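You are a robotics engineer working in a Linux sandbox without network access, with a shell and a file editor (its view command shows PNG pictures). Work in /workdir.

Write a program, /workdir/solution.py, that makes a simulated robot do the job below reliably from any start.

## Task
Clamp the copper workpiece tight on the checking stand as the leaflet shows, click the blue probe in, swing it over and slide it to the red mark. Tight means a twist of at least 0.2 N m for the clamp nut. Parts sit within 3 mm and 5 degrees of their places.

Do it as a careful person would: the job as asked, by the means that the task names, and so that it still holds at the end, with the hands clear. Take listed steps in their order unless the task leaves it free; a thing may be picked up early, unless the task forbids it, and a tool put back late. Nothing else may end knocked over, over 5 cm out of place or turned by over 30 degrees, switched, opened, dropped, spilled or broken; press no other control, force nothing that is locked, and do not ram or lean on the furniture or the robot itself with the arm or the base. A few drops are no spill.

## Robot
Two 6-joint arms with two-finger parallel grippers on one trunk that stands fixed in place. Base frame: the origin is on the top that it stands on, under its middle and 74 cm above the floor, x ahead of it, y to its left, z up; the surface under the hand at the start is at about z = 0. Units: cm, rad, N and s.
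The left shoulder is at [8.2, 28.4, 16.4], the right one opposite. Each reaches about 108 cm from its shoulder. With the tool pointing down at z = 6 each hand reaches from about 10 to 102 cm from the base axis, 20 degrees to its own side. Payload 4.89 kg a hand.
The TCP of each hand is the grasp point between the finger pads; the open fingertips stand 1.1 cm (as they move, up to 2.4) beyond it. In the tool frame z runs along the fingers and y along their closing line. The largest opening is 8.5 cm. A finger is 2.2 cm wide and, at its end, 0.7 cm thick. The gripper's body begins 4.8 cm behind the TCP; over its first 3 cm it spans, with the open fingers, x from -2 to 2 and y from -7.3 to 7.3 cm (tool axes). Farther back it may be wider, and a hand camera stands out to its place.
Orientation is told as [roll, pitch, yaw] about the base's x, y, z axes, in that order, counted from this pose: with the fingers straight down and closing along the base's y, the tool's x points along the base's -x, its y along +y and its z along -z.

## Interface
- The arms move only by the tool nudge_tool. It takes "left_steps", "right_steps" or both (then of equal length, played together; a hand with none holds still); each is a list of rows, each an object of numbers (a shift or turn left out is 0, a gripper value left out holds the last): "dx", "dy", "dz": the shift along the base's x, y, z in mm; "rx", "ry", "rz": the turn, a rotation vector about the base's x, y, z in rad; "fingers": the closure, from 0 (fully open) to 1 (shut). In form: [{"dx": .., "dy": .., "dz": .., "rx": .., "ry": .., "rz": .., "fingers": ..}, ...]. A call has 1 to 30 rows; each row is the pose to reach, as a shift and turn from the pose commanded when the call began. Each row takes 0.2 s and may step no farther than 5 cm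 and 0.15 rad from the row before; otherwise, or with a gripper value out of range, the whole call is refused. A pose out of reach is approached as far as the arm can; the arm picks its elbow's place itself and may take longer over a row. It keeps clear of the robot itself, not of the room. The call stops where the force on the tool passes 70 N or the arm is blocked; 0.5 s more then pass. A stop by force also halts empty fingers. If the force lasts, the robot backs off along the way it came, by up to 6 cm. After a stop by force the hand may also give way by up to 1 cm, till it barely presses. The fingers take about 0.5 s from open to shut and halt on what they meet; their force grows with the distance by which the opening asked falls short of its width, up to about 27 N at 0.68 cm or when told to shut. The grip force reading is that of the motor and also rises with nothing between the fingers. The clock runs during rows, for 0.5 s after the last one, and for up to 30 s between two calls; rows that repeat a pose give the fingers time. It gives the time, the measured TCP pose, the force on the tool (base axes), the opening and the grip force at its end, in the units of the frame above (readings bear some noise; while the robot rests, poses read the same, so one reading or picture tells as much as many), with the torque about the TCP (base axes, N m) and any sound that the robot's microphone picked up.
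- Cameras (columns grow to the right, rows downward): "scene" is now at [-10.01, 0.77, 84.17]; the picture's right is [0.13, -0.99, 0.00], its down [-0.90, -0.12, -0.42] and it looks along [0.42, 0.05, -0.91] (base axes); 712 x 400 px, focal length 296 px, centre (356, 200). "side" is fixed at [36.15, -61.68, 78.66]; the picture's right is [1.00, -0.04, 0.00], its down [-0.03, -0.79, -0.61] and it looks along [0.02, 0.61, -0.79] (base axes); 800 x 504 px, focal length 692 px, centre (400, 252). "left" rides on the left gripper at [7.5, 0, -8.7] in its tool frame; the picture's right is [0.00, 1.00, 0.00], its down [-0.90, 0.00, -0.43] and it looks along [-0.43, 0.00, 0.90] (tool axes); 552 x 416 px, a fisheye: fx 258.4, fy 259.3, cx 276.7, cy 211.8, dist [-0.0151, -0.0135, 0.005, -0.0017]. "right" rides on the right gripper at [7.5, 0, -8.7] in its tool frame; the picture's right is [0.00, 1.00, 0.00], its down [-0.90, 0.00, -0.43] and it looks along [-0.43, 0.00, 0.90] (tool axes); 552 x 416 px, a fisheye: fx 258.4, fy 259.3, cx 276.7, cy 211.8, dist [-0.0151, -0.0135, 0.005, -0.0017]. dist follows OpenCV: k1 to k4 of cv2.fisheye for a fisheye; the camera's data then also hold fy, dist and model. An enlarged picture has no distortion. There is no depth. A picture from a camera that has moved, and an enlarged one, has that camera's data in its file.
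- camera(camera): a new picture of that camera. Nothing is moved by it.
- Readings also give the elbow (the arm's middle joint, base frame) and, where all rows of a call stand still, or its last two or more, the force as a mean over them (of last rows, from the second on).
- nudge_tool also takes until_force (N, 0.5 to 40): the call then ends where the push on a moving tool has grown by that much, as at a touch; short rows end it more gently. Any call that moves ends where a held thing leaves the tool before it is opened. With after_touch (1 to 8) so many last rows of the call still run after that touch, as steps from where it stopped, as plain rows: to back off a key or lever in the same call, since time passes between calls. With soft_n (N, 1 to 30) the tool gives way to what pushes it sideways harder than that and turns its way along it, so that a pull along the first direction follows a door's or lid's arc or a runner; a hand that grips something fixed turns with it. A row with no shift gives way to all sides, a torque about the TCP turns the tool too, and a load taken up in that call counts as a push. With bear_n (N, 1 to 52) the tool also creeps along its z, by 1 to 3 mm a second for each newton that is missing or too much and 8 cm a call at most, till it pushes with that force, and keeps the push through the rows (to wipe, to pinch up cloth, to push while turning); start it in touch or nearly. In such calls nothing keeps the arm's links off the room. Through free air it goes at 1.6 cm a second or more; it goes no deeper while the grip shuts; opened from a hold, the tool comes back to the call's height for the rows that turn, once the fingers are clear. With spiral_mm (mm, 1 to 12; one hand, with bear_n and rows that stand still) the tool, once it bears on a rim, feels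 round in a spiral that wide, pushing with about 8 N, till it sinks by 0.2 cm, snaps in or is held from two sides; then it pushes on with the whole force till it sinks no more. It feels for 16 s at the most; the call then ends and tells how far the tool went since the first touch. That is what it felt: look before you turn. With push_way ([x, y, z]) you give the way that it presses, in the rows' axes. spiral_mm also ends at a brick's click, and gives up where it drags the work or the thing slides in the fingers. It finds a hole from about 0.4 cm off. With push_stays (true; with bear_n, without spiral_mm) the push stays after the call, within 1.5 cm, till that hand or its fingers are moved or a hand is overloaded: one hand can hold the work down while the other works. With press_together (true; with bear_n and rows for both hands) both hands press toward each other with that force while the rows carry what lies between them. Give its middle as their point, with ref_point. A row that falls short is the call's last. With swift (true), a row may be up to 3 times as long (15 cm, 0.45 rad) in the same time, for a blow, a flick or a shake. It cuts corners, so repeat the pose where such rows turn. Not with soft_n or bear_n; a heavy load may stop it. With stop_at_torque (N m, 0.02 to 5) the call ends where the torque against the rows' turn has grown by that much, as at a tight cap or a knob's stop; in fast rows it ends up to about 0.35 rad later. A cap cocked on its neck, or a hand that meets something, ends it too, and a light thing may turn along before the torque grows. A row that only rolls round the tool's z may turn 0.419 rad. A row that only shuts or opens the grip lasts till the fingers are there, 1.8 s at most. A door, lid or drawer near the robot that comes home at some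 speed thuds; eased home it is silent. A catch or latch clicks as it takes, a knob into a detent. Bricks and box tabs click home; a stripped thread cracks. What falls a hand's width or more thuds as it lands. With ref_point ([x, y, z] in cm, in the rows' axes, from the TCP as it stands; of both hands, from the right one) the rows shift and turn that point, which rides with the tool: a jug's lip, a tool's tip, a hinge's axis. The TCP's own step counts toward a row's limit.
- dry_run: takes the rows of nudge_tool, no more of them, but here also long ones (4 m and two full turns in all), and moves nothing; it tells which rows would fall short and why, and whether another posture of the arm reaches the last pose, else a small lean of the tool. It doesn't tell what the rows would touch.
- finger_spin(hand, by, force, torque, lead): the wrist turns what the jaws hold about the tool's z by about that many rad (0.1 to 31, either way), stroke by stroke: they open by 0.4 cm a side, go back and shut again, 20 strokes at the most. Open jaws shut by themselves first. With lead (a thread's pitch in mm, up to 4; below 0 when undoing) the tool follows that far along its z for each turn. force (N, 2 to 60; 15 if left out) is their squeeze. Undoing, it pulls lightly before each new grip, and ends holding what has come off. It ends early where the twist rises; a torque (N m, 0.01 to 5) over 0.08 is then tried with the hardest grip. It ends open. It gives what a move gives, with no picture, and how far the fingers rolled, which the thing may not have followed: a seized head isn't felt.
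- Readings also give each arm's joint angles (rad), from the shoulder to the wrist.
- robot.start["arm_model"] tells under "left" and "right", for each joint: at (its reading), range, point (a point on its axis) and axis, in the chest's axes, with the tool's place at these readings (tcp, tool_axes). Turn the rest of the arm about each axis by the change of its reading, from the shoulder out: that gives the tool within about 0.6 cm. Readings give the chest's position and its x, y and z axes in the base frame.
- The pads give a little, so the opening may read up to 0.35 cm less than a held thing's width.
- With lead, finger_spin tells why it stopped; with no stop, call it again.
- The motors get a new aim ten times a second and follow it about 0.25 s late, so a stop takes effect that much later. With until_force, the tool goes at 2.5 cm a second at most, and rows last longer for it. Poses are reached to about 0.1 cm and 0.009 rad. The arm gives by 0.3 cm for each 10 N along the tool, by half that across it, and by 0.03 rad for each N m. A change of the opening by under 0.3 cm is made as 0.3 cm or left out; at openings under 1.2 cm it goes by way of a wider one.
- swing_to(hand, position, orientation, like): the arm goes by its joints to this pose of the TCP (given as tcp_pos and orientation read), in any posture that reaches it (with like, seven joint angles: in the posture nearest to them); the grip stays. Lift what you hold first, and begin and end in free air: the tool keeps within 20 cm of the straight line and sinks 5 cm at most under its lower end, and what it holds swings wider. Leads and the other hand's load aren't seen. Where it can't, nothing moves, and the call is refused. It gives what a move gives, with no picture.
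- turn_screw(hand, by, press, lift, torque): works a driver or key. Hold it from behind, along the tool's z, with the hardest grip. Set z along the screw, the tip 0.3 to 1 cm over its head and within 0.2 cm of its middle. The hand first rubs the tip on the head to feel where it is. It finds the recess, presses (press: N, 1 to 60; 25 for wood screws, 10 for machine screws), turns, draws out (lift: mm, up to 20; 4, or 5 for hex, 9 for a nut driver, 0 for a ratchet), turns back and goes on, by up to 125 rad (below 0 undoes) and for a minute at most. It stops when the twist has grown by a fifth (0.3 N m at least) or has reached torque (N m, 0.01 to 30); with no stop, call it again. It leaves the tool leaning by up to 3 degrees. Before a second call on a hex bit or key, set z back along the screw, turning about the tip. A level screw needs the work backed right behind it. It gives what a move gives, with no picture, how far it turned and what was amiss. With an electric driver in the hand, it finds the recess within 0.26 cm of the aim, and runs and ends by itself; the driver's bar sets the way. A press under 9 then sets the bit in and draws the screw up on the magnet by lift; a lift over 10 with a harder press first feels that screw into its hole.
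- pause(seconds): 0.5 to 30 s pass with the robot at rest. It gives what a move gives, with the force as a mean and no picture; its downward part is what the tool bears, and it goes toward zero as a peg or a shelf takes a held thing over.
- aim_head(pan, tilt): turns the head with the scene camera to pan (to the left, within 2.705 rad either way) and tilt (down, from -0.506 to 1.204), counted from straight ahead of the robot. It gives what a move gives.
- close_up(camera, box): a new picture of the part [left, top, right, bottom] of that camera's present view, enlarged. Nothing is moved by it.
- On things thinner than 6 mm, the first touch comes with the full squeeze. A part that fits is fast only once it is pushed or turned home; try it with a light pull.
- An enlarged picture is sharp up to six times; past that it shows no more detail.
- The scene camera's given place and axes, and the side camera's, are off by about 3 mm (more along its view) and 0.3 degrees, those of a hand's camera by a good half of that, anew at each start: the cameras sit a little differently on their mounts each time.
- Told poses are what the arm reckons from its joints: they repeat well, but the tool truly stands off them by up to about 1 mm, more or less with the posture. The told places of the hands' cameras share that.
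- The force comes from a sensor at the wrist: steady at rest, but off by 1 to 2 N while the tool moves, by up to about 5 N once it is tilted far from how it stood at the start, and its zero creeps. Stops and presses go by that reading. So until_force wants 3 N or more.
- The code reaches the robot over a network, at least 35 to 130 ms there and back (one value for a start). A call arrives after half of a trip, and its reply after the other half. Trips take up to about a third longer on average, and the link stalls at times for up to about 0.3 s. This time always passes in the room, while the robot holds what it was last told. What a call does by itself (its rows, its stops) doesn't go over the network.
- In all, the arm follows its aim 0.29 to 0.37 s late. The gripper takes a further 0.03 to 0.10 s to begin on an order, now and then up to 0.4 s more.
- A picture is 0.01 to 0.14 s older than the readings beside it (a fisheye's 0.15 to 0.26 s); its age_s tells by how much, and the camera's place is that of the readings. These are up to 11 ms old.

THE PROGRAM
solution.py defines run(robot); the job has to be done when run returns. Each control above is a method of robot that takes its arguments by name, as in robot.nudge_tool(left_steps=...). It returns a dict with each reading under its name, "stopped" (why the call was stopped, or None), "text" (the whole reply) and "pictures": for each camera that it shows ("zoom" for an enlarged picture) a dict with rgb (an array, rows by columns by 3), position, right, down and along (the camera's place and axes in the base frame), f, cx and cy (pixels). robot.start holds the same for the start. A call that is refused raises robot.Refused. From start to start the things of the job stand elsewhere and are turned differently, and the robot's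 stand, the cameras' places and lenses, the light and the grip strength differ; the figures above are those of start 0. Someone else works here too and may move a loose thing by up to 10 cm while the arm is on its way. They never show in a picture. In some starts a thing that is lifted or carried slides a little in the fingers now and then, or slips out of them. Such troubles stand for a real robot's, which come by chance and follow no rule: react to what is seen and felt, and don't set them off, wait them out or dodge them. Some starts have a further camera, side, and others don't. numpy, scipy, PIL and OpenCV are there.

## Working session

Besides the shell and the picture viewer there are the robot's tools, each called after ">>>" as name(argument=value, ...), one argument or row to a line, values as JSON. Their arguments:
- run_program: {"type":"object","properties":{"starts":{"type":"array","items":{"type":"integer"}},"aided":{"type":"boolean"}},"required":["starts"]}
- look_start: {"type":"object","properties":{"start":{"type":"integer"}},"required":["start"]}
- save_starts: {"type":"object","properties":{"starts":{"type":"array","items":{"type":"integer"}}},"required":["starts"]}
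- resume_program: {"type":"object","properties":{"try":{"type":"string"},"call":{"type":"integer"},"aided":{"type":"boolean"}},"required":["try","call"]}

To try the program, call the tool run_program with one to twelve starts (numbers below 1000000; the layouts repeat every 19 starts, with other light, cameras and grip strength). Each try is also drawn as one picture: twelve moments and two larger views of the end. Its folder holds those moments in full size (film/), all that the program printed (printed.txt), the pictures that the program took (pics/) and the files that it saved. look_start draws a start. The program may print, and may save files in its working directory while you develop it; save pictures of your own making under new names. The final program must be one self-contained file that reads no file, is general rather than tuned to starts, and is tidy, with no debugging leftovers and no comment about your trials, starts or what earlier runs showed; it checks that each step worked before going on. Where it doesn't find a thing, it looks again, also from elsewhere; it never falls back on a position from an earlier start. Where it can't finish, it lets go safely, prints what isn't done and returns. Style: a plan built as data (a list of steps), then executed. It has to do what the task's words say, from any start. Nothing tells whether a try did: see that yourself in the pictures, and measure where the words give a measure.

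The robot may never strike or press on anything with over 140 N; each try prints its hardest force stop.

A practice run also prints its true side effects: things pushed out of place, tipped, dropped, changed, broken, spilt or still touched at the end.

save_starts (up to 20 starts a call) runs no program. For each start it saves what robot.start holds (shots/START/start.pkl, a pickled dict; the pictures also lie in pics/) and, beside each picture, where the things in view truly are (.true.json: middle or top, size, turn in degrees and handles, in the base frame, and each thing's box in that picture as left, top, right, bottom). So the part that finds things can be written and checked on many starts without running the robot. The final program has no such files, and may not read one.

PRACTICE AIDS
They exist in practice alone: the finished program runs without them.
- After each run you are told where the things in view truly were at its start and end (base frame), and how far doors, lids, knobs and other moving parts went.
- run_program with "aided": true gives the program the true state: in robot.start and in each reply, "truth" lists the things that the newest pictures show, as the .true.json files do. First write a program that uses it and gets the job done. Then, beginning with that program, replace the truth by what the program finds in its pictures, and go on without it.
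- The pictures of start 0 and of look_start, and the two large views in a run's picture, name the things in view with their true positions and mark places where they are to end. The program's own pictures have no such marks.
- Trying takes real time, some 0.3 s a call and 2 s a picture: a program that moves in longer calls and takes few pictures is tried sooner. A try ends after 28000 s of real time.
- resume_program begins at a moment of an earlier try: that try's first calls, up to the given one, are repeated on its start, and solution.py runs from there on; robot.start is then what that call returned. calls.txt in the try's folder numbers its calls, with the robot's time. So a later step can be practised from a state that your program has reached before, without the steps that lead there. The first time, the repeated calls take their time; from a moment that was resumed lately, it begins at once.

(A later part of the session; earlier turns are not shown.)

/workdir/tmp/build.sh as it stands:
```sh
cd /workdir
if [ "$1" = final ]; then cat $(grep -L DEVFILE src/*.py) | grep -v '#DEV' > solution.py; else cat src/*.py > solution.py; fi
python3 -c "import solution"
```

```bash
cd /workdir; cat src/70_job.py src/90_plan.py src/95_dev.py
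```

```text
# ----------------------------------------------------------------- the job

FIRM_TWIST = 0.38       # N m
SWING_SLACK = 0.015     # rad


@dataclass
class Seat:
    """Where a part goes on the stand, and how it goes in."""
    part: Part
    spot: tuple     # its middle once it is in
    entry: float    # how far it goes in after it first meets its counterpart
    push: float     # N
    yaw: float = 0.0

    def on(self, frame):
        """The part's pose in the seat, if the spot is given in this frame."""
        return moved(frame, self.spot) + [0, 0, 0, self.yaw, 0]


class Job(Worker):
    """The steps of the job."""

    twist = 0.0     # the most that the nut has been felt to take
    upset = False   # whether a step has gone wrong and left the hands anyhow

    def get_bearings(self):
        """Find the stand and the leaflet, and gauge each camera on the stand."""
        for hand in self.hands:
            hand.follow([at_height(hand.pose, max(hand.pose[2], 42))])
        for hand in self.hands:
            hand.follow([pose_of(np.multiply(LOOKOUT, (1, hand.side, 1)))])
        overview, = head_views(self.robot, np.zeros(6), [OVERVIEW])
        views = chain([overview], (hand.look(np.mean(AREA, 0) @ np.eye(2, 3), 40) for hand in self.hands))
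        view = next((view for view in views if self.bench.find_fixtures(view)), None)
        if view is None:
            raise Trouble("the checking stand and the leaflet are not to be seen")
        self.bench.swing = self.bench.find_swing_arm(view)[1][3] - self.bench.stand[3]
        for hand in self.hands_for(self.bench.stand):
            self.gauge_hand(hand)

        def sighting(mount):
            overview.correct(mount)
            return [(overview, STAND, self.bench.stand)]

        self.head_mount = fit(sighting, np.zeros(6), [0.3, 0.3, 0.5] + [0.005] * 3, (0.35, 0.2, 0.15))
        overview.correct(self.head_mount)
        self.bench.swing = self.bench.find_swing_arm(view)[1][3] - self.bench.stand[3]
        log("bearings", self.bench.stand, self.bench.leaflet, np.degrees(self.bench.swing))  #DEV

    def gauge_hand(self, hand):
        """Views of the stand from several sides tell its pose and the camera's mount."""
        stand, views = self.bench.stand, []
        for yaw, z in ((0, 26), (1.5, 17.5), (0, 17.5), (-1.5, 17.5)):
            if self.travel(hand, pose_of(point_on(stand, (-5.5, 0, z)), yaw * hand.side)):
                views.append(hand.look(point_on(stand, (-3.5, 0, PLATE_TOP)), 11))

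        def sightings(values):
            for view in views:
                view.correct(values[5:])
            return [(view, STAND, values[:5]) for view in views]

        if len(views) < 3:
            raise Trouble(f"the {hand.name} hand cannot look at the stand")
        values = fit(sightings, [*stand, *hand.mount], [0.5, 0.5, 0, 0.02, 0, 0.2, 0.2, 0.25] + [0.004] * 3,
                     (0.3, 0.2, 0.12, 0.07, 0.04))
        scores = [view.score(outline, pose, 0.04)[0] for view, outline, pose in sightings(values)]
        log("gauge", hand.name, values[:5], values[5:8], 1000 * values[8:], np.array(scores))  #DEV
        if min(scores) < 0.5:
            raise Trouble(f"the {hand.name} camera does not show the stand clearly")
        self.bench.stand = hand.stand = values[:5]
        hand.mount = values[5:]

    def bring(self, part, seat_of, height):
        """Fetch a part and hold it at this height over its seat, with a straight grip.

        Returns the hand and its pose for the part in the seat.
        """
        for _ in range(6):
            hand = self.pick_up(part)
            if hand.hold.is_straight() or part is PROBE:
                yaw = self.carry_over(hand, seat_of(hand), height, self.bench.solids())
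                if yaw is not None:
                    self.measure_hold(hand)
                    if hand.hold.is_straight() or part is PROBE:
                        return hand, yaw
            self.set_down(hand)
        raise Trouble(f"the {part.name} cannot be held straight over its place")

    def insert(self, hand, home, entry, push):
        if not self.lower(hand, home, entry, push):
            raise Trouble(f"the {hand.hold.part.name} does not go in")
        hand.check_grip()

    def sees_in_seat(self, hand, part, seat, proud=0.0):
        """Whether the part is in its seat, or up to that much higher; seen from several sides if need be."""
        outline = part.outline.above(PLATE_TOP - seat[2])
        spread = [0.05, 0.05, 0.3, 0.02 * part.has_heading(seat), 0]
        for pose in hand.pose + np.outer((0, 0.9, -0.9), (0, 0, 0, 1, 0)):
            if np.allclose(pose, hand.pose) or self.travel(hand, pose):
                view = hand.look(seat[:3], max(part.half) + 2)
                score, seen = best_of(polished(view, outline, shifted(seat, z * UP), spread, 0.1)
                                      for z in {0, proud})
                log("seated", part.name, score, seen - seat)  #DEV
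                note("seated", view, part=part.name, hand=hand.pose, pose=seat)  #DEV
                miss = seen[:3] - seat[:3] - np.clip(seen[2] - seat[2], 0, proud) * UP
                if score > part.match and np.linalg.norm(miss) < 0.25:
                    return True
        return False

    def check_seat(self, hand, part, seat):
        if not self.sees_in_seat(hand, part, seat):
            self.lose_track(seat)
            raise Trouble(f"the {part.name} is not in its place")
        self.bench.note_fitted(part, seat)

    def has_fallen_in(self, part, seat, proud=0.0):
        """Whether a part that was lost near its seat turns out to be in it."""
        bench = self.bench
        if bench.lost_at is None or np.linalg.norm(bench.lost_at[:2] - seat[:2]) > 5:
            return False
        over = pose_of(seat[:3] + (part.half[2] + 9) * UP)
        for hand in self.hands_for(seat):
            hand.open_to(6)
            if self.travel(hand, over) and self.sees_in_seat(hand, part, seat, proud):
                bench.note_fitted(part, seat)
                bench.lost_at = None
                return True
        return False

    def fit_part(self, seat):
        if self.has_fallen_in(seat.part, seat.on(self.bench.stand)):
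            return
        hand, yaw = self.bring(seat.part, lambda hand: seat.on(hand.stand), seat.entry + 2)
        self.insert(hand, hand.hold.hand_pose(seat.on(hand.stand), yaw), seat.entry, seat.push)
        self.let_go(hand)
        self.check_seat(hand, seat.part, seat.on(hand.stand))

    def screw_on(self, seat):
        """Stand the nut on the stud's end, and run it down till it turns no more."""
        if self.has_fallen_in(NUT, seat.on(self.bench.stand), seat.entry):
            return
        hand, yaw = self.bring(NUT, lambda hand: shifted(seat.on(hand.stand), seat.entry * UP), 2)
        home = hand.hold.hand_pose(seat.on(hand.stand), yaw)
        self.insert(hand, shifted(home, seat.entry * UP), 0, seat.push)
        hand.hold = None
        for _ in range(5):
            self.twist = hand.spin(12, 15, FIRM_TWIST)
            log("spin", self.twist, hand.pose - home, hand.force)  #DEV
            if self.twist:
                break
            hand.settle(at_height(hand.pose, max(hand.pose[2], home[2] + 0.1)))
        self.withdraw(hand)
        self.check_seat(hand, NUT, seat.on(hand.stand))

    def tighten(self, needed):
        """Give the nut more strokes, gripped by all its height; then try it with that twist."""
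        nut = self.bench.place_of(NUT)
        hand = min(self.hands, key=lambda hand: np.linalg.norm(hand.pose[:3] - nut[:3]))
        grips = with_yaws((nut[:3] + (finger_reach(2.6) - 0.58) * UP)[None], around(1.6, 0.2))
        hand.open_to(3.8)
        index = self.approach(hand, grips, backed(grips, 3), 0, 3.8, self.bench.solids(but=nut))
        if index is None or hand.feel(grips[index]) > 0.3:
            raise Trouble("the fingers do not get round the nut")

        def strokes(depth, angle, torque):
            hand.settle(pose_of(grips[index, :3] - depth * UP, hand.pose[3]))
            return hand.spin(angle, 60, torque)

        for _ in range(3):
            if strokes(0.22, 2.5, FIRM_TWIST) >= FIRM_TWIST:
                break
        self.twist = max(self.twist, strokes(0, 1, needed))
        log("tighten", self.twist, hand.pose, hand.force)  #DEV
        self.withdraw(hand)
        if self.twist < needed:
            raise Trouble(f"the nut has not been felt to take a twist of {needed} N m")
        if not self.sees_in_seat(hand, NUT, nut):
            raise Trouble("the nut is not down on the washer")

    def watch_swing_arm(self, hand):
        """Read the arm's angle with a hand's camera; returns the view and the arm's frame."""
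        bench = self.bench
        view = hand.look(point_on(bench.arm_frame(), (-7, 0, SCALE_TOP)), 9)
        score, frame = bench.find_swing_arm(view)
        log("swing arm", score, frame - bench.arm_frame(0), np.degrees(frame[3] - bench.stand[3]))  #DEV
        note("swing", view, hand=hand.pose, frame=frame)  #DEV
        if score < 0.45:
            raise Trouble("the swing arm is not to be seen clearly")
        bench.set_swing(frame[3] - bench.stand[3], bench.travel)
        return view, frame

    def click_in(self, seat):
        bench = self.bench
        if self.has_fallen_in(PROBE, seat.on(bench.slide_frame()), 0.3):
            return
        hand, yaw = self.bring(PROBE, lambda _: seat.on(bench.slide_frame()), seat.entry + 3)
        view, frame = self.watch_swing_arm(hand)
        score, slide = find_slide(view, frame)
        log("slide", score, slide - frame)  #DEV
        if score < 0.3:
            raise Trouble("the probe's socket is not to be seen clearly")
        bench.set_swing(bench.swing, np.linalg.norm(slide[:2] - frame[:2]))
        home = hand.hold.hand_pose(seat.on(slide), yaw)
        self.insert(hand, home, seat.entry, 8)
        free_force = hand.force
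        if hand.hold.is_straight():
            hand.press(seat.push)
            log("click", hand.pose - home, hand.force)  #DEV
            hand.ease(free_force)
        bench.follow_socket(carried(hand.pose, hand.hold.local))
        self.let_go(hand)
        self.check_seat(hand, PROBE, seat.on(bench.slide_frame()))

    def press_home(self, push):
        """If the probe's catch has not been heard to take, press on the probe's end."""
        top = shifted(self.bench.place_of(PROBE), (PROBE.half[2] + finger_reach(0)) * UP)
        tops = with_yaws(top[None, :3], around(1.6, 0.4))
        if self.clicked():
            return
        for hand in self.hands_for(top):
            hand.shut()
            solids = self.bench.solids(but=self.bench.place_of(PROBE))
            index = self.approach(hand, tops, backed(tops, 3), 0, 0, solids)
            if index is not None:
                hand.feel(backed(tops[index], -0.5))
                hand.press(push)
                log("press home", hand.pose - tops[index], hand.force)  #DEV
                self.withdraw(hand, 3)
                break
        if not self.clicked():
            raise Trouble("the probe has not clicked in")

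    def clicked(self):
        """Whether the last thing heard from the probe's catch was that it took."""
        return [sound for sound in self.sounds if sound in ("snap", "pop")][-1:] == ["snap"]

    def swing_home(self):
        bench = self.bench

        def at_knob(swing):
            return moved(bench.arm_frame(swing), (*KNOB, KNOB_TOP + 0.8))

        for hand in self.hands_for(at_knob(bench.swing)):
            hand.open_to(2.4)
            over = backed(at_knob(bench.swing), 6)
            if self.travel(hand, over, *(at_knob(swing) for swing in np.linspace(bench.swing, 0, 4))):
                break
        else:
            raise Trouble("no hand can swing the arm")
        self.watch_swing_arm(hand)
        hand.settle(backed(at_knob(bench.swing), 3))
        hand.wait()
        free_force = hand.force
        if hand.feel(at_knob(bench.swing)) > 0.3:
            raise Trouble("the fingers do not get round the knob")
        arc = [*np.arange(bench.swing, 0.05, -0.035), *np.arange(0.05, -0.1, -0.01)]
        hand.play(np.array([at_knob(swing) for swing in arc]), until_force=7)
        log("swung", hand.pose - at_knob(0), hand.force - free_force, bool(hand.stopped))  #DEV
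        hand.ease(free_force)
        bench.set_swing(max(hand.pose[3] - bench.stand[3], 0), bench.travel)
        self.let_go(hand)
        self.watch_swing_arm(hand)
        if abs(bench.swing) > SWING_SLACK:
            raise Trouble("the arm has not swung all the way")

    def way_to_mark(self, hand):
        """How far outward the slide has to go for its pointer to meet the red mark."""
        view, frame = self.watch_swing_arm(hand)
        mark, pointer = (place_on_scale(view, frame, colour) for colour in ("red", "yellow"))
        log("mark", mark, pointer)  #DEV
        if mark is None or pointer is None:
            raise Trouble("the pointer and the red mark are not to be seen")
        self.bench.set_swing(self.bench.swing, pointer + SOCKET[0])
        return mark - pointer

    def slide_to_mark(self):
        """Push the probe along with the open fingers either side of it."""
        bench, play = self.bench, 0.5

        def at_probe(way=0.0):
            return moved(bench.slide_frame(), (SOCKET[0] - way, SOCKET[1], 12.6)) + [0, 0, 0, QUARTER, 0]

        for hand in self.hands_for(shifted(at_probe(), (0, -20, 0))):
            hand.open_to(2 * (PROBE.half[1] + play))
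            if self.travel(hand, backed(at_probe(), STANDOFF), at_probe()):
                break
        else:
            raise Trouble("no hand can reach the probe")
        way, lags = self.way_to_mark(hand), {1: play + 0.06, -1: play + 0.06}
        for _ in range(5):
            if abs(way) < 0.1:
                break
            direction, goal = np.sign(way), at_probe(way)
            hand.settle(backed(at_probe(), 6))
            if hand.feel(at_probe()) > 0.3:
                raise Trouble("the fingers do not get round the probe")
            hand.feel(at_probe(way + direction * lags[direction]), 10, 0.15)
            log("slid", hand.pose - goal, hand.force)  #DEV
            hand.follow([goal, backed(goal, STANDOFF)], 1.0)
            way = self.way_to_mark(hand)
            lags[direction] += np.clip(0.5 * direction * way, -0.1, 0.1)
        if abs(way) > 0.18:
            raise Trouble("the pointer does not stay at the red mark")

    def clear_hands(self):
        for hand in sorted(self.hands, key=lambda hand: hand.pose[2]):
            self.park(hand, LOOKOUT)

    def recover(self):
        """After a step has gone wrong: empty the hands safely and draw them back."""
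        for hand in self.hands:
            hand.wait()
            if hand.hold and hand.width < 0.4:
                hand.hold = None
                self.lose_track(hand.pose)
            if hand.hold:
                self.set_down(hand)
            elif hand.pose[2] < 20:
                hand.follow([shifted(hand.pose, STANDOFF * hand.way_out)], 2.0)
        self.upset = False


# ---------------------------------------------------------------- the plan

PLAN = [
    ("find the checking stand", Job.get_bearings),
    ("put in the first pin", Job.fit_part, Seat(PIN, (*HOLES[0], 2.1), entry=1.4, push=12)),
    ("put in the second pin", Job.fit_part, Seat(PIN, (*HOLES[1], 2.1), entry=1.4, push=12)),
    ("lay the workpiece on the pins", Job.fit_part,
     Seat(WORKPIECE, (*np.mean(HOLES, 0), 2.8), entry=2.3, push=12, yaw=-QUARTER)),
    ("put the washer on the stud", Job.fit_part, Seat(WASHER, (*STUD, 3.4), entry=1.1, push=5)),
    ("screw the nut on", Job.screw_on, Seat(NUT, (*STUD, 4.35), entry=0.68, push=5)),
    ("tighten the nut", Job.tighten, 0.2),
    ("put the probe in its socket", Job.click_in, Seat(PROBE, (*SOCKET, 9.8), entry=5.0, push=23)),
    ("see that the probe has clicked in", Job.press_home, 28),
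    ("swing the probe over", Job.swing_home),
    ("slide the probe to the red mark", Job.slide_to_mark),
    ("see that the probe is still in", Job.press_home, 28),
    ("clear the hands", Job.clear_hands),
]
ATTEMPTS = 8


def attempt(job, title, action, *arguments):
    """Carry out one step, trying again after a mishap; tells whether it is done."""
    for _ in range(ATTEMPTS):
        try:
            if job.upset:
                job.recover()
            action(job, *arguments)
            print(f"Done: {title}.")
            return True
        except (Trouble, job.robot.Refused) as trouble:
            print(f"Setback while trying to {title}: {trouble}.")
            job.upset = True
    return False


def run(robot):
    job = Job(robot)
    dev_start(job)  #DEV
    for number, step in enumerate(PLAN):
        if not attempt(job, *step):
            attempt(job, *PLAN[-1])
            print("Not done:", "; ".join(title for title, *_ in PLAN[number:-1] or [step]) + ".")
            return
    print("The job is done.")
#DEVFILE
np.set_printoptions(suppress=True, linewidth=200, precision=2)
_J = []
_T = []
_G = []
def dev_start(job):
    import time
    _J[:] = [job, time.time(), 0]
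    open("log.txt", "w").close()
    r = job.robot
    class Counting:
        def __getattr__(self, k):
            v = getattr(r, k)
            if not callable(v) or k == "Refused": return v
            def call(**kw):
                _J[2] += 1
                out = v(**kw)
                if "clock" in out: _J[3:] = [out["clock"]]
                if out.get("truth"): _T[:] = out["truth"]
                _G[:] = [out.get("left_grasp_force"), out.get("right_grasp_force")]
                if out.get("stopped") and "as much as was asked" not in str(out["stopped"]) and k != "finger_spin": log("STOP", k, out["stopped"])
                if "heard" in out["text"]: log("HEARD", k, [l for l in out["text"].split("\n") if "heard" in l])
                return out
            return call
    job.robot = Counting()
    for h in job.hands: h.robot = job.robot
def log(*a):
    if _J:
        with open("log.txt", "a") as f:
            _print("[%d %.0f]" % (_J[2], (_J[3:] or [0])[0]), *(round(float(v), 2) if isinstance(v, (float, np.floating)) else v for v in a), file=f)
import builtins
_print = builtins.print
def print(*a, **k):
    if not _J: return _print(*a, **k)
    log(*a)
    if not _J or not a[0].startswith("Done"): _print(*(str(v)[:150] if _J else v for v in a))
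def truth(part):
    return [(t["centre"], t["yaw"], t["tilt"]) for t in _T if part.name in t["name"] and "leaflet" not in t["name"] and "slide" not in t["name"]]
_N = []
def note(kind, view, **data):
    import pickle
    if not _J: return
    pic = dict(view.picture); pic["rgb"] = cv2.imencode(".png", np.asarray(pic["rgb"], np.uint8))[1]
    _N.append(dict(kind=kind, call=_J[2], picture=pic, mount=view.mount, stand=_J[0].bench.stand, truth=list(_T), **data))
    pickle.dump(_N, open("notes.pkl", "wb"))
```

```bash
cd /workdir; cat tmp/brief.sh; cat tmp/x_slip.py; cat tmp/ds.py; cat tmp/t_hold.py; ls runs | tail -20
```

```text
for d in "$@"; do echo "== $d"; grep -E "Setback|STOP|no approach|set down|spiral|look round|thud|pop|Not done|Traceback|Error" $d/log.txt | cut -c1-200 | head -${N:-30}; done


_run, _travel = run, Worker.travel
_left = []
_rng = []
def travel(self, hand, goal, *then):
    if hand.hold and hand.hold.part in _left and hand.hold.is_straight():
        rng = _rng[0]
        for path in self.routes(hand, goal):
            if hand.can_follow([*path, *then]):
                _left.remove(hand.hold.part)
                poses = subdivided([hand.pose, *path], 2.5, 0.08)
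                k = len(poses) if rng.random() < 0.3 else int(len(poses) * rng.uniform(0.3, 1))
                hand.play(poses[:k])
                log("=========== DROP", hand.hold.part.name, hand.pose, k, len(poses))
                hand.open_to(hand.width + 1.0); hand.wait(); hand.shut()
                raise Trouble("dropped for a test")
    return _travel(self, hand, goal, *then)
Worker.travel = travel
def run(robot):
    _rng[:] = [np.random.default_rng(int(abs(robot.start["left_tcp_pos"][0] * 100 + robot.start["right_tcp_pos"][1] * 1000)))]
    _left[:] = [PIN, PIN, WORKPIECE, WASHER, NUT, PROBE]
    _run(robot)
import glob,json,cv2,numpy as np
def load(f):
    j=json.load(open(f[:-4]+'.json')); p={k:(np.array(v) if isinstance(v,list) else v) for k,v in j.items()}
    p['rgb']=cv2.imread(f)[...,::-1].copy(); p['file']=f; return p
def dataset():
    for d in sorted(glob.glob('/workdir/runs/02[67]_start*')):
        P=[load(f) for f in sorted(glob.glob(d+'/pics/*zoom.png'))]
        T=json.load(open(d+'/truth.json'))
        w=[t for t in T if t['name']=='clamp washer'][0]['centre']
        stand=np.array([w[0]-11.5,w[1]-16.0,0,0,0])
        hand=P[7:]
        cal=[i for i in range(len(hand)) if hand[i]['position'][2]>34]
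        yield dict(dir=d,n=int(d.split('start')[1]),truth=T,stand=stand,over=P[0],tiles=P[1:7],
           cal={'left':hand[cal[0]:cal[0]+4],'right':hand[cal[1]:cal[1]+4]},
           parts={'left':hand[cal[0]+4:cal[1]],'right':hand[cal[1]+5:]},swing=hand[cal[1]+4])
def draw(view,items,crop=None,scale=1):
    im=cv2.resize(view.picture['rgb'][...,::-1].copy(),None,fx=scale,fy=scale,interpolation=cv2.INTER_CUBIC)
    for o,p in items:
        px,n,s=(a[0] for a in view.trace(o,np.array(p,float)[None]))
        for q,m in zip(px[s],n[s]):
            q=(q+.5)*scale-.5; t=m[::-1]*[1,-1]*2
            cv2.line(im,tuple(int(v*16) for v in q-t),tuple(int(v*16) for v in q+t),(0,255,0),1,cv2.LINE_AA,4)
    return im
def rect(view,pose,x0,x1,y0,y1,z,res=.02,gridstep=1):
    import solution as S
    ys=np.arange(y1,y0,-res); xs=np.arange(x1,x0,-res)
    L=np.stack(np.broadcast_arrays(xs[:,None],ys[None],z),-1)
    im=view.sample(view.rgb,view.project(S.point_on(pose,L)))[...,::-1].clip(0,255).astype(np.uint8).copy()
    for x in np.arange(np.ceil(x0),x1,gridstep):
        r=int(round((x1-x)/res)); im[r:r+1,::6]=(0,255,255); cv2.putText(im,'%g'%x,(0,r),0,.4,(0,255,255))
    for y in np.arange(np.ceil(y0),y1,gridstep):
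        c=int(round((y1-y)/res)); im[::6,c:c+1]=(0,255,255); cv2.putText(im,'%g'%y,(c,12),0,.4,(0,255,255))
    return im
def notes(*pats):
    import pickle, solution as S
    for pat in pats:
        for f in sorted(glob.glob('/workdir/runs/'+pat+'/notes.pkl')):
            for n in pickle.load(open(f,'rb')):
                n['picture']['rgb']=cv2.imdecode(n['picture']['rgb'],1); n['view']=S.View(n['picture'],n['mount']); n['run']=f.split('/')[-2]
                if 'part' in n: n['part']=getattr(S,n['part'].upper())
                yield n
def sheet(ims,cols,size,f='/workdir/tmp/m.png'):
    ims=[cv2.resize(i,(size,size),interpolation=cv2.INTER_AREA) for i in ims]; ims+=[ims[0]*0]*(-len(ims)%cols)
    cv2.imwrite(f,np.vstack([np.hstack(ims[i:i+cols]) for i in range(0,len(ims),cols)]))
def label(im,t): cv2.putText(im,t,(4,24),0,.8,(0,255,255),2); return im
import sys,time; sys.path[:0]=['.','tmp']
from ds import *
from solution import *
for n in notes(*sys.argv[1:]):
    if n['kind']=='hold':
        T=[t for t in n['truth'] if t['name'].endswith(n['part'].name)]
        if not T: continue
        t=min(T,key=lambda t:np.linalg.norm(np.array(t['centre'])-n['hand'][:3]))
        loc=(np.array(t['centre'])-n['hand'][:3])@axes_of(n['hand'])
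        print(n['run'],n['call'],n['part'].name,'prior',n['local'],'true-prior',loc-n['local'][:3],'tilt',t['tilt'],'hand pitch',round(np.degrees(n['hand'][4])),'w',n['width'])
038_start101
038_start120
038_start139
038_start158
038_start63
038_start82
039_start45
039_start46
039_start51
039_start54
040_start45
040_start47
040_start48
040_start49
040_start53
040_start56
041_start57
041_start59
041_start60
041_start62
```

```bash
cd /workdir; grep -n "STOP" runs/041_start62/log.txt | head; grep -n -B14 -A6 "STOP" runs/041_start62/log.txt | cut -c1-260 | head -80
```

```text
214:[925 1419] STOP nudge_tool stopped in row 8 (left hand): it sank and bears again, or is held from two sides; the commanded pose is now the measured one
238:[1027 1545] STOP nudge_tool stopped in row 8 (left hand): the force on the tool passed its limit at 154 N (the readings are from after the stop); the commanded pose is now the measured one
239:[1028 1546] STOP nudge_tool stopped in row 2 (left hand): the force on the tool passed its limit at 70 N (the readings are from after the stop); the commanded pose is now the measured one
240:[1029 1547] STOP nudge_tool stopped in row 3 (left hand): the force on the tool passed its limit at 70 N (the readings are from after the stop); the commanded pose is now the measured one
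241:[1030 1548] STOP nudge_tool stopped in row 3 (left hand): the force on the tool passed its limit at 70 N (the readings are from after the stop); the commanded pose is now the measured one
244:[1034 1554] STOP nudge_tool stopped in row 1 (left hand): the force on the tool passed its limit at 70 N (the readings are from after the stop); the commanded pose is now the measured one
245:[1035 1555] STOP nudge_tool stopped in row 1 (left hand): the force on the tool passed its limit at 70 N (the readings are from after the stop); the commanded pose is now the measured one
246:[1036 1556] STOP nudge_tool stopped in row 1 (left hand): the force on the tool passed its limit at 70 N (the readings are from after the stop); the commanded pose is now the measured one
200-[862 1327] hold washer [ 0.05 -0.   -2.16  0.    0.  ] sunk 0.59 [0.09 0.   0.02 0.   0.  ] askew 0.61 [ 0.27  0.   -0.23  0.   -0.01] 2.6
201-[865 1330] =========== DROP washer [35.83 11.17  8.66 -0.7  -0.01] 6 17
202-[869 1335] Setback while trying to put the washer on the stud: dropped for a test.
203-[886 1349] survey probe [(0.85, [22.0, -18.1, 6.6, 0.0, 0.0])] nut [(0.89, [47.0, 17.8, 0.8, 0.0, 0.0])] washer [(1.01, [35.9, 11.3, 0.2, 0.0, 0.0])]
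204-[892 1368] approach left [41.08 11.18 22.    0.    0.  ] room 12.16 cost 0.02 try 0
205-[894 1370] look round [35.83 11.18  0.  ] [(1.01, [35.9, 11.3, 0.2, 0.0, 0.0])]
206-[899 1380] approach left [35.88 11.25  2.48 -1.8   0.  ] room 0.48 cost 1.92 try 0
207-[901 1381] examine washer 0.89 [35.96 11.35  0.2   0.    0.  ] [0.08 0.1  0.   0.   0.  ] [([36.0, 11.3, 0.2], -107.0, 0)]
208-[909 1396] gripped [35.92 11.35  2.47 -1.8  -0.01] [-0.04 -0.   -0.01  0.   -0.01] 2.6 [-0.6 -0.4  0.1] [30.3, 0.1]
209-[912 1400] hold washer [-0.02  0.   -2.27  0.    0.01] sunk 0.91 [ 0.12 -0.   -0.11  0.    0.  ] askew 0.95 [ 0.24 -0.   -0.28  0.   -0.03] 2.6
210-[915 1404] approach left [27.91  1.25  5.78 -1.6  -0.01] room 0.56 cost 1.0 try 0
211-[917 1405] hold washer [ 0.1  -0.   -2.38  0.    0.01] sunk 0.81 [ 0.04  0.   -0.01  0.   -0.  ] askew 0.83 [ 0.15  0.   -0.17  0.   -0.03] 2.6
212-[923 1413] touch [ 0.06 -0.06  0.88 -0.   -0.  ] [-0.4 -0.5  0. ] True
213-[924 1416] press [ 0.06 -0.06  0.85 -0.   -0.01] [ 1.1 -2.4  3.9] False
214:[925 1419] STOP nudge_tool stopped in row 8 (left hand): it sank and bears again, or is held from two sides; the commanded pose is now the measured one
215-[925 1419] spiral [ 0.1  -0.13  0.13 -0.    0.01] [ 0.4 -0.6  0.4] stopped in row 8 (left hand): it sank and bears again, or is held from two sides; the commanded pose is now the measured one
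216-[929 1423] seated washer 0.88 [0.01 0.06 0.31 0.   0.  ]
217-[933 1428] seated washer 0.91 [0.06 0.03 0.2  0.   0.  ]
218-[933 1428] Done: put the washer on the stud.
219-[936 1432] approach left [47.04 17.77  2.68 -0.6   0.  ] room 0.68 cost 0.71 try 0
220-[938 1433] examine nut 0.9 [47.15 17.89  0.75  0.    0.  ] [0.11 0.12 0.   0.   0.  ] [([47.2, 17.9, 0.8], 7.0, 0)]
--
224-[956 1460] Setback while trying to screw the nut on: dropped for a test.
225-[973 1473] survey probe [(0.85, [22.0, -18.1, 6.6, 0.0, 0.0])] nut [(0.6, [38.6, 11.4, 0.8, 0.0, 3.1]), (0.33, [37.9, -36.3, 1.3, 4.1, 1.6])]
226-[979 1497] approach left [40.11  7.29 22.    0.    0.  ] room 12.67 cost 0.03 try 0
227-[981 1498] look round [34.86  7.29  0.  ] [(0.81, [38.4, 11.5, 0.8, 0.0, 3.1]), (0.65, [39.1, 15.2, 2.4, 0.0, 3.1]), (0.33, [37.9, -36.3, 1.3, 4.1, 1.6])]
228-[986 1509] approach left [38.08 10.25  2.54 -1.8   0.8 ] room 0.26 cost 6.08 try 0
229-[988 1510] examine nut 0.73 [38.37 11.79  0.75  0.    3.14] [-0.01  0.26  0.    0.    0.  ] [([38.3, 11.8, 1.3], -58.0, 152)]
230-[996 1525] gripped [38.06 10.54  2.46 -1.8   0.8 ] [-0.01  0.03 -0.08 -0.    0.  ] 2.6 [ 1.1  1.2 -0.2] [30.7, 0.1]
231-[999 1528] hold nut [ 0.33  0.   -2.12  0.    2.34] sunk 0.45 [ 0.1  -0.   -0.12  0.    0.  ] askew 0.6 [-0.03 -0.   -0.06  0.    0.43] 2.6
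232-[999 1528] no approach left [17.01  5.14 -0.82 -5.57 -2.34] tries 0 room -4.45
233-[999 1528] no approach left [17.01 -0.86 -0.82 -5.57 -2.34] tries 0 room -4.45
234-[999 1528] no approach left [17.01 -6.86 -0.82 -5.57 -2.34] tries 0 room -4.45
235-[999 1528] no approach left [ 31.01 -16.86  -0.82  -5.57  -2.34] tries 0 room -4.45
236-[1024 1540] approach left [19.34  7.3   2.91 -2.37 -0.77] room 0.91 cost 0.86 try 6
237-[1026 1541] hold nut [ 0.43 -0.   -2.24  0.    2.34] sunk 0.27 [-0.    0.    0.07  0.   -0.  ] askew 0.82 [-0.17  0.    0.16  0.    0.52] 2.6
238:[1027 1545] STOP nudge_tool stopped in row 8 (left hand): the force on the tool passed its limit at 154 N (the readings are from after the stop); the commanded pose is now the measured one
239:[1028 1546] STOP nudge_tool stopped in row 2 (left hand): the force on the tool passed its limit at 70 N (the readings are from after the stop); the commanded pose is now the measured one
240:[1029 1547] STOP nudge_tool stopped in row 3 (left hand): the force on the tool passed its limit at 70 N (the readings are from after the stop); the commanded pose is now the measured one
241:[1030 1548] STOP nudge_tool stopped in row 3 (left hand): the force on the tool passed its limit at 70 N (the readings are from after the stop); the commanded pose is now the measured one
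242-[1032 1550] touch [ 0.32 -0.18  2.3   0.03  0.2 ] [  4.1   5.3 -10.8] True
243-[1033 1553] press [ 0.43 -0.12  2.29  0.04  0.21] [  6.7   7.7 -11.3] False
244:[1034 1554] STOP nudge_tool stopped in row 1 (left hand): the force on the tool passed its limit at 70 N (the readings are from after the stop); the commanded pose is now the measured one
245:[1035 1555] STOP nudge_tool stopped in row 1 (left hand): the force on the tool passed its limit at 70 N (the readings are from after the stop); the commanded pose is now the measured one
246:[1036 1556] STOP nudge_tool stopped in row 1 (left hand): the force on the tool passed its limit at 70 N (the readings are from after the stop); the commanded pose is now the measured one
247-[1036 1556] set down [19.01  6.08  2.7  -2.32  1.82] [ 0.4  3.1 -4.8]
248-[1041 1564] approach left [19.01  6.08  2.48 -2.32  0.  ] room 0.48 cost 13.26 try 0
249-[1043 1565] examine nut 0.62 [21.33  8.75  0.75  0.    0.  ] [ 2.32  2.67 -0.55  2.32 -1.57] [([21.4, 8.7, 0.8], 9.0, 0)]
250-[1046 1572] approach left [21.33  8.75  2.68 -0.6   0.  ] room 0.68 cost 0.78 try 0
251-[1048 1573] examine nut 1.01 [21.35  8.75  0.75  0.    0.  ] [0.02 0.   0.   0.   0.  ] [([21.4, 8.7, 0.8], 9.0, 0)]
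252-[1056 1588] gripped [21.39  8.72  2.69 -0.6  -0.  ] [ 0.04 -0.03  0.01 -0.   -0.  ] 2.6 [-0.2  0.3  0. ] [31.1, 0.0]
```

```bash
cd /workdir; grep -n -B3 -A3 "on its way: None" runs/04*/log.txt | cut -c1-220 | head -60; sh tmp/build.sh; OMP_NUM_THREADS=1 timeout 400 python tmp/t_hold.py '039*' '040*' '041*' | grep probe
```

```text
runs/041_start62/log.txt-27-[179 303] examine pin 0.66 [30.38 12.54  0.5  -1.16  1.57] [-0.04 -0.07  0.   -0.06  0.  ] [([30.4, 12.6, 0.5], 27.0, 90), ([28.0, -5.3, 2.1], -105.0, 0)]
runs/041_start62/log.txt-28-[187 319] gripped [29.93 13.58  2.75 -1.16 -0.4 ] [-0.01  0.02 -0.02 -0.    0.  ] 1.01 [-0.4 -0.7  0. ] [30.6, 0.1]
runs/041_start62/log.txt-29-[190 322] hold pin [ 0.17  0.   -2.51  0.   -1.17] sunk 0.7 [-0.05 -0.   -0.02  0.   -0.  ] askew 0.72 [ 0.01 -0.   -0.09  0.   -0.02] 1.01
runs/041_start62/log.txt:30:[195 330] Setback while trying to put in the second pin: the left hand was stopped on its way: None.
runs/041_start62/log.txt-31-[202 341] approach left [16.08 -9.24  2.89 -2.57  1.18] room 1.29 cost 0.22 try 1
runs/041_start62/log.txt-32-[204 342] hold pin [ 0.13 -0.   -2.53  0.   -1.18] sunk 0.88 [ 0.01  0.   -0.09  0.   -0.  ] askew 0.86 [ 0.37  0.   -0.57  0.   -0.03] 1.01
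runs/041_start62/log.txt-33-[210 351] touch [ 0.01 -0.01 -0.07 -0.    0.  ] [ 0.8 -0.4  2. ] True
--
runs/041_start62/log.txt-356-[1443 2220] look round [ 20.18 -31.97   0.  ] []
runs/041_start62/log.txt-357-[1465 2235] approach right [  1.81 -29.8   22.     2.4    0.3 ] room 15.97 cost 1.12 try 15
runs/041_start62/log.txt-358-[1467 2237] look round [  4.18 -31.97   0.  ] []
runs/041_start62/log.txt:359:[1490 2256] Setback while trying to put the probe in its socket: the left hand was stopped on its way: None.
runs/041_start62/log.txt-360-[1589 2260] no approach left [32.31 -3.52 22.   -2.4   0.  ] tries 24 room 14.25
runs/041_start62/log.txt-361-[1597 2287] approach right [41.43  0.03 22.    0.    0.  ] room 10.9 cost 0.04 try 0
runs/041_start62/log.txt-362-[1599 2288] look round [36.18  0.03  0.  ] []
--
runs/041_start62/log.txt-392-[1719 2454] look round [ 20.18 -31.97   0.  ] []
runs/041_start62/log.txt-393-[1741 2470] approach right [  1.81 -29.8   22.     2.4    0.3 ] room 15.97 cost 1.12 try 15
runs/041_start62/log.txt-394-[1743 2471] look round [  4.18 -31.97   0.  ] []
runs/041_start62/log.txt:395:[1766 2489] Setback while trying to put the probe in its socket: the left hand was stopped on its way: None.
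runs/041_start62/log.txt-396-[1865 2492] no approach left [32.31 -3.52 22.   -2.4   0.  ] tries 24 room 14.25
runs/041_start62/log.txt-397-[1873 2520] approach right [41.43  0.03 22.    0.    0.  ] room 10.9 cost 0.04 try 0
runs/041_start62/log.txt-398-[1875 2521] look round [36.18  0.03  0.  ] []
--
runs/041_start62/log.txt-428-[1997 2688] look round [ 20.18 -31.97   0.  ] []
runs/041_start62/log.txt-429-[2019 2704] approach right [  1.81 -29.8   22.     2.4    0.3 ] room 15.97 cost 1.12 try 15
runs/041_start62/log.txt-430-[2021 2705] look round [  4.18 -31.97   0.  ] []
runs/041_start62/log.txt:431:[2044 2723] Setback while trying to put the probe in its socket: the left hand was stopped on its way: None.
runs/041_start62/log.txt-432-[2143 2726] no approach left [32.31 -3.52 22.   -2.4   0.  ] tries 24 room 14.25
runs/041_start62/log.txt-433-[2151 2754] approach right [41.43  0.03 22.    0.    0.  ] room 10.9 cost 0.04 try 0
runs/041_start62/log.txt-434-[2153 2755] look round [36.18  0.03  0.  ] []
--
runs/041_start62/log.txt-464-[2274 2922] look round [ 20.18 -31.97   0.  ] []
runs/041_start62/log.txt-465-[2296 2938] approach right [  1.81 -29.8   22.     2.4    0.3 ] room 15.97 cost 1.12 try 15
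runs/041_start62/log.txt-466-[2298 2939] look round [  4.18 -31.97   0.  ] []
runs/041_start62/log.txt:467:[2321 2959] Setback while trying to put the probe in its socket: the left hand was stopped on its way: None.
runs/041_start62/log.txt-468-[2420 2962] no approach left [32.31 -3.52 22.   -2.4   0.  ] tries 24 room 14.25
runs/041_start62/log.txt-469-[2427 2989] approach right [41.43  0.03 22.    0.    0.  ] room 10.9 cost 0.04 try 0
runs/041_start62/log.txt-470-[2429 2990] look round [36.18  0.03  0.  ] []
--
runs/041_start62/log.txt-500-[2551 3158] look round [ 20.18 -31.97   0.  ] []
runs/041_start62/log.txt-501-[2573 3174] approach right [  1.81 -29.8   22.     2.4    0.3 ] room 15.97 cost 1.12 try 15
runs/041_start62/log.txt-502-[2575 3175] look round [  4.18 -31.97   0.  ] []
runs/041_start62/log.txt:503:[2598 3194] Setback while trying to put the probe in its socket: the left hand was stopped on its way: None.
runs/041_start62/log.txt-504-[2697 3198] no approach left [32.31 -3.52 22.   -2.4   0.  ] tries 24 room 14.25
runs/041_start62/log.txt-505-[2705 3226] approach right [41.43  0.03 22.    0.    0.  ] room 10.9 cost 0.04 try 0
runs/041_start62/log.txt-506-[2707 3227] look round [36.18  0.03  0.  ] []
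039_start46 676 probe prior [-0.01 -0.   -5.37  0.    0.01] true-prior [-0.01 -0.02 -0.01] tilt 0 hand pitch 0 w 2.27
039_start46 681 probe prior [ 0.06  0.   -5.33  0.    0.01] true-prior [-0.12  0.01 -0.04] tilt 0 hand pitch -1 w 2.27
039_start51 413 probe prior [-0.03 -0.   -5.3   0.    0.  ] true-prior [-0.12  0.02  0.06] tilt 0 hand pitch 0 w 2.27
039_start51 418 probe prior [ 0.01 -0.   -5.28  0.    0.01] true-prior [-0.21  0.01 -0.01] tilt 0 hand pitch 0 w 2.27
039_start54 324 probe prior [ 0.03  0.   -5.35  0.    0.  ] true-prior [-0.13 -0.01 -0.05] tilt 0 hand pitch 0 w 2.28
039_start54 329 probe prior [ 0.05 -0.   -5.32  0.    0.01] true-prior [-0.16  0.01 -0.08] tilt 1 hand pitch -1 w 2.28
040_start45 295 probe prior [-0.04 -0.   -5.27  0.    0.  ] true-prior [-0.11  0.06 -0.03] tilt 0 hand pitch 0 w 2.28
040_start45 300 probe prior [-0.02  0.   -5.16  0.   -0.  ] true-prior [-0.1  -0.01 -0.11] tilt 1 hand pitch 0 w 2.28
040_start47 463 probe prior [-0.02  0.   -5.29  0.    0.  ] true-prior [-0.04  0.   -0.01] tilt 1 hand pitch 0 w 2.31
040_start47 468 probe prior [ 0.09  0.   -5.23  0.   -0.02] true-prior [-0.09 -0.01 -0.08] tilt 1 hand pitch 1 w 2.28
040_start48 299 probe prior [ 0.03  0.   -5.32  0.   -0.01] true-prior [-0.04  0.1   0.04] tilt 1 hand pitch 0 w 2.27
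040_start48 304 probe prior [ 0.05 -0.   -5.18  0.   -0.02] true-prior [-0.02 -0.02 -0.1 ] tilt 0 hand pitch 1 w 2.27
040_start49 320 probe prior [-0.03  0.   -5.32  0.    0.  ] true-prior [-0.15  0.    0.03] tilt 1 hand pitch 0 w 2.27
040_start49 325 probe prior [-0.04  0.   -5.21  0.   -0.01] true-prior [-0.12  0.02 -0.09] tilt 1 hand pitch 1 w 2.27
040_start53 280 probe prior [ 0.01 -0.   -5.32  0.   -0.  ] true-prior [-0.05  0.05 -0.  ] tilt 0 hand pitch 0 w 2.29
040_start53 285 probe prior [-0.02 -0.   -5.27  0.   -0.01] true-prior [-0.09  0.01 -0.05] tilt 1 hand pitch 1 w 2.29
040_start56 372 probe prior [ 0.03  0.   -5.29  0.   -0.  ] true-prior [-0.09  0.    0.05] tilt 0 hand pitch 0 w 2.23
040_start56 377 probe prior [ 0.1   0.   -5.36  0.   -0.  ] true-prior [-0.18 -0.04  0.12] tilt 0 hand pitch 0 w 2.23
041_start60 638 probe prior [-0.   -0.   -5.28  0.    0.  ] true-prior [-0.05  0.03 -0.01] tilt 0 hand pitch 0 w 2.27
041_start60 686 probe prior [-0.02  0.   -5.35  0.   -0.01] true-prior [-0.46  0.1   0.06] tilt 5 hand pitch 0 w 2.27
041_start60 691 probe prior [ 0.55  0.   -5.51  0.   -0.06] true-prior [-0.97  0.15  0.15] tilt 7 hand pitch 3 w 2.27
041_start62 1123 probe prior [-0.07 -0.   -5.38  0.    0.  ] true-prior [ 0.04 -0.01 -0.02] tilt 0 hand pitch 0 w 2.29
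```

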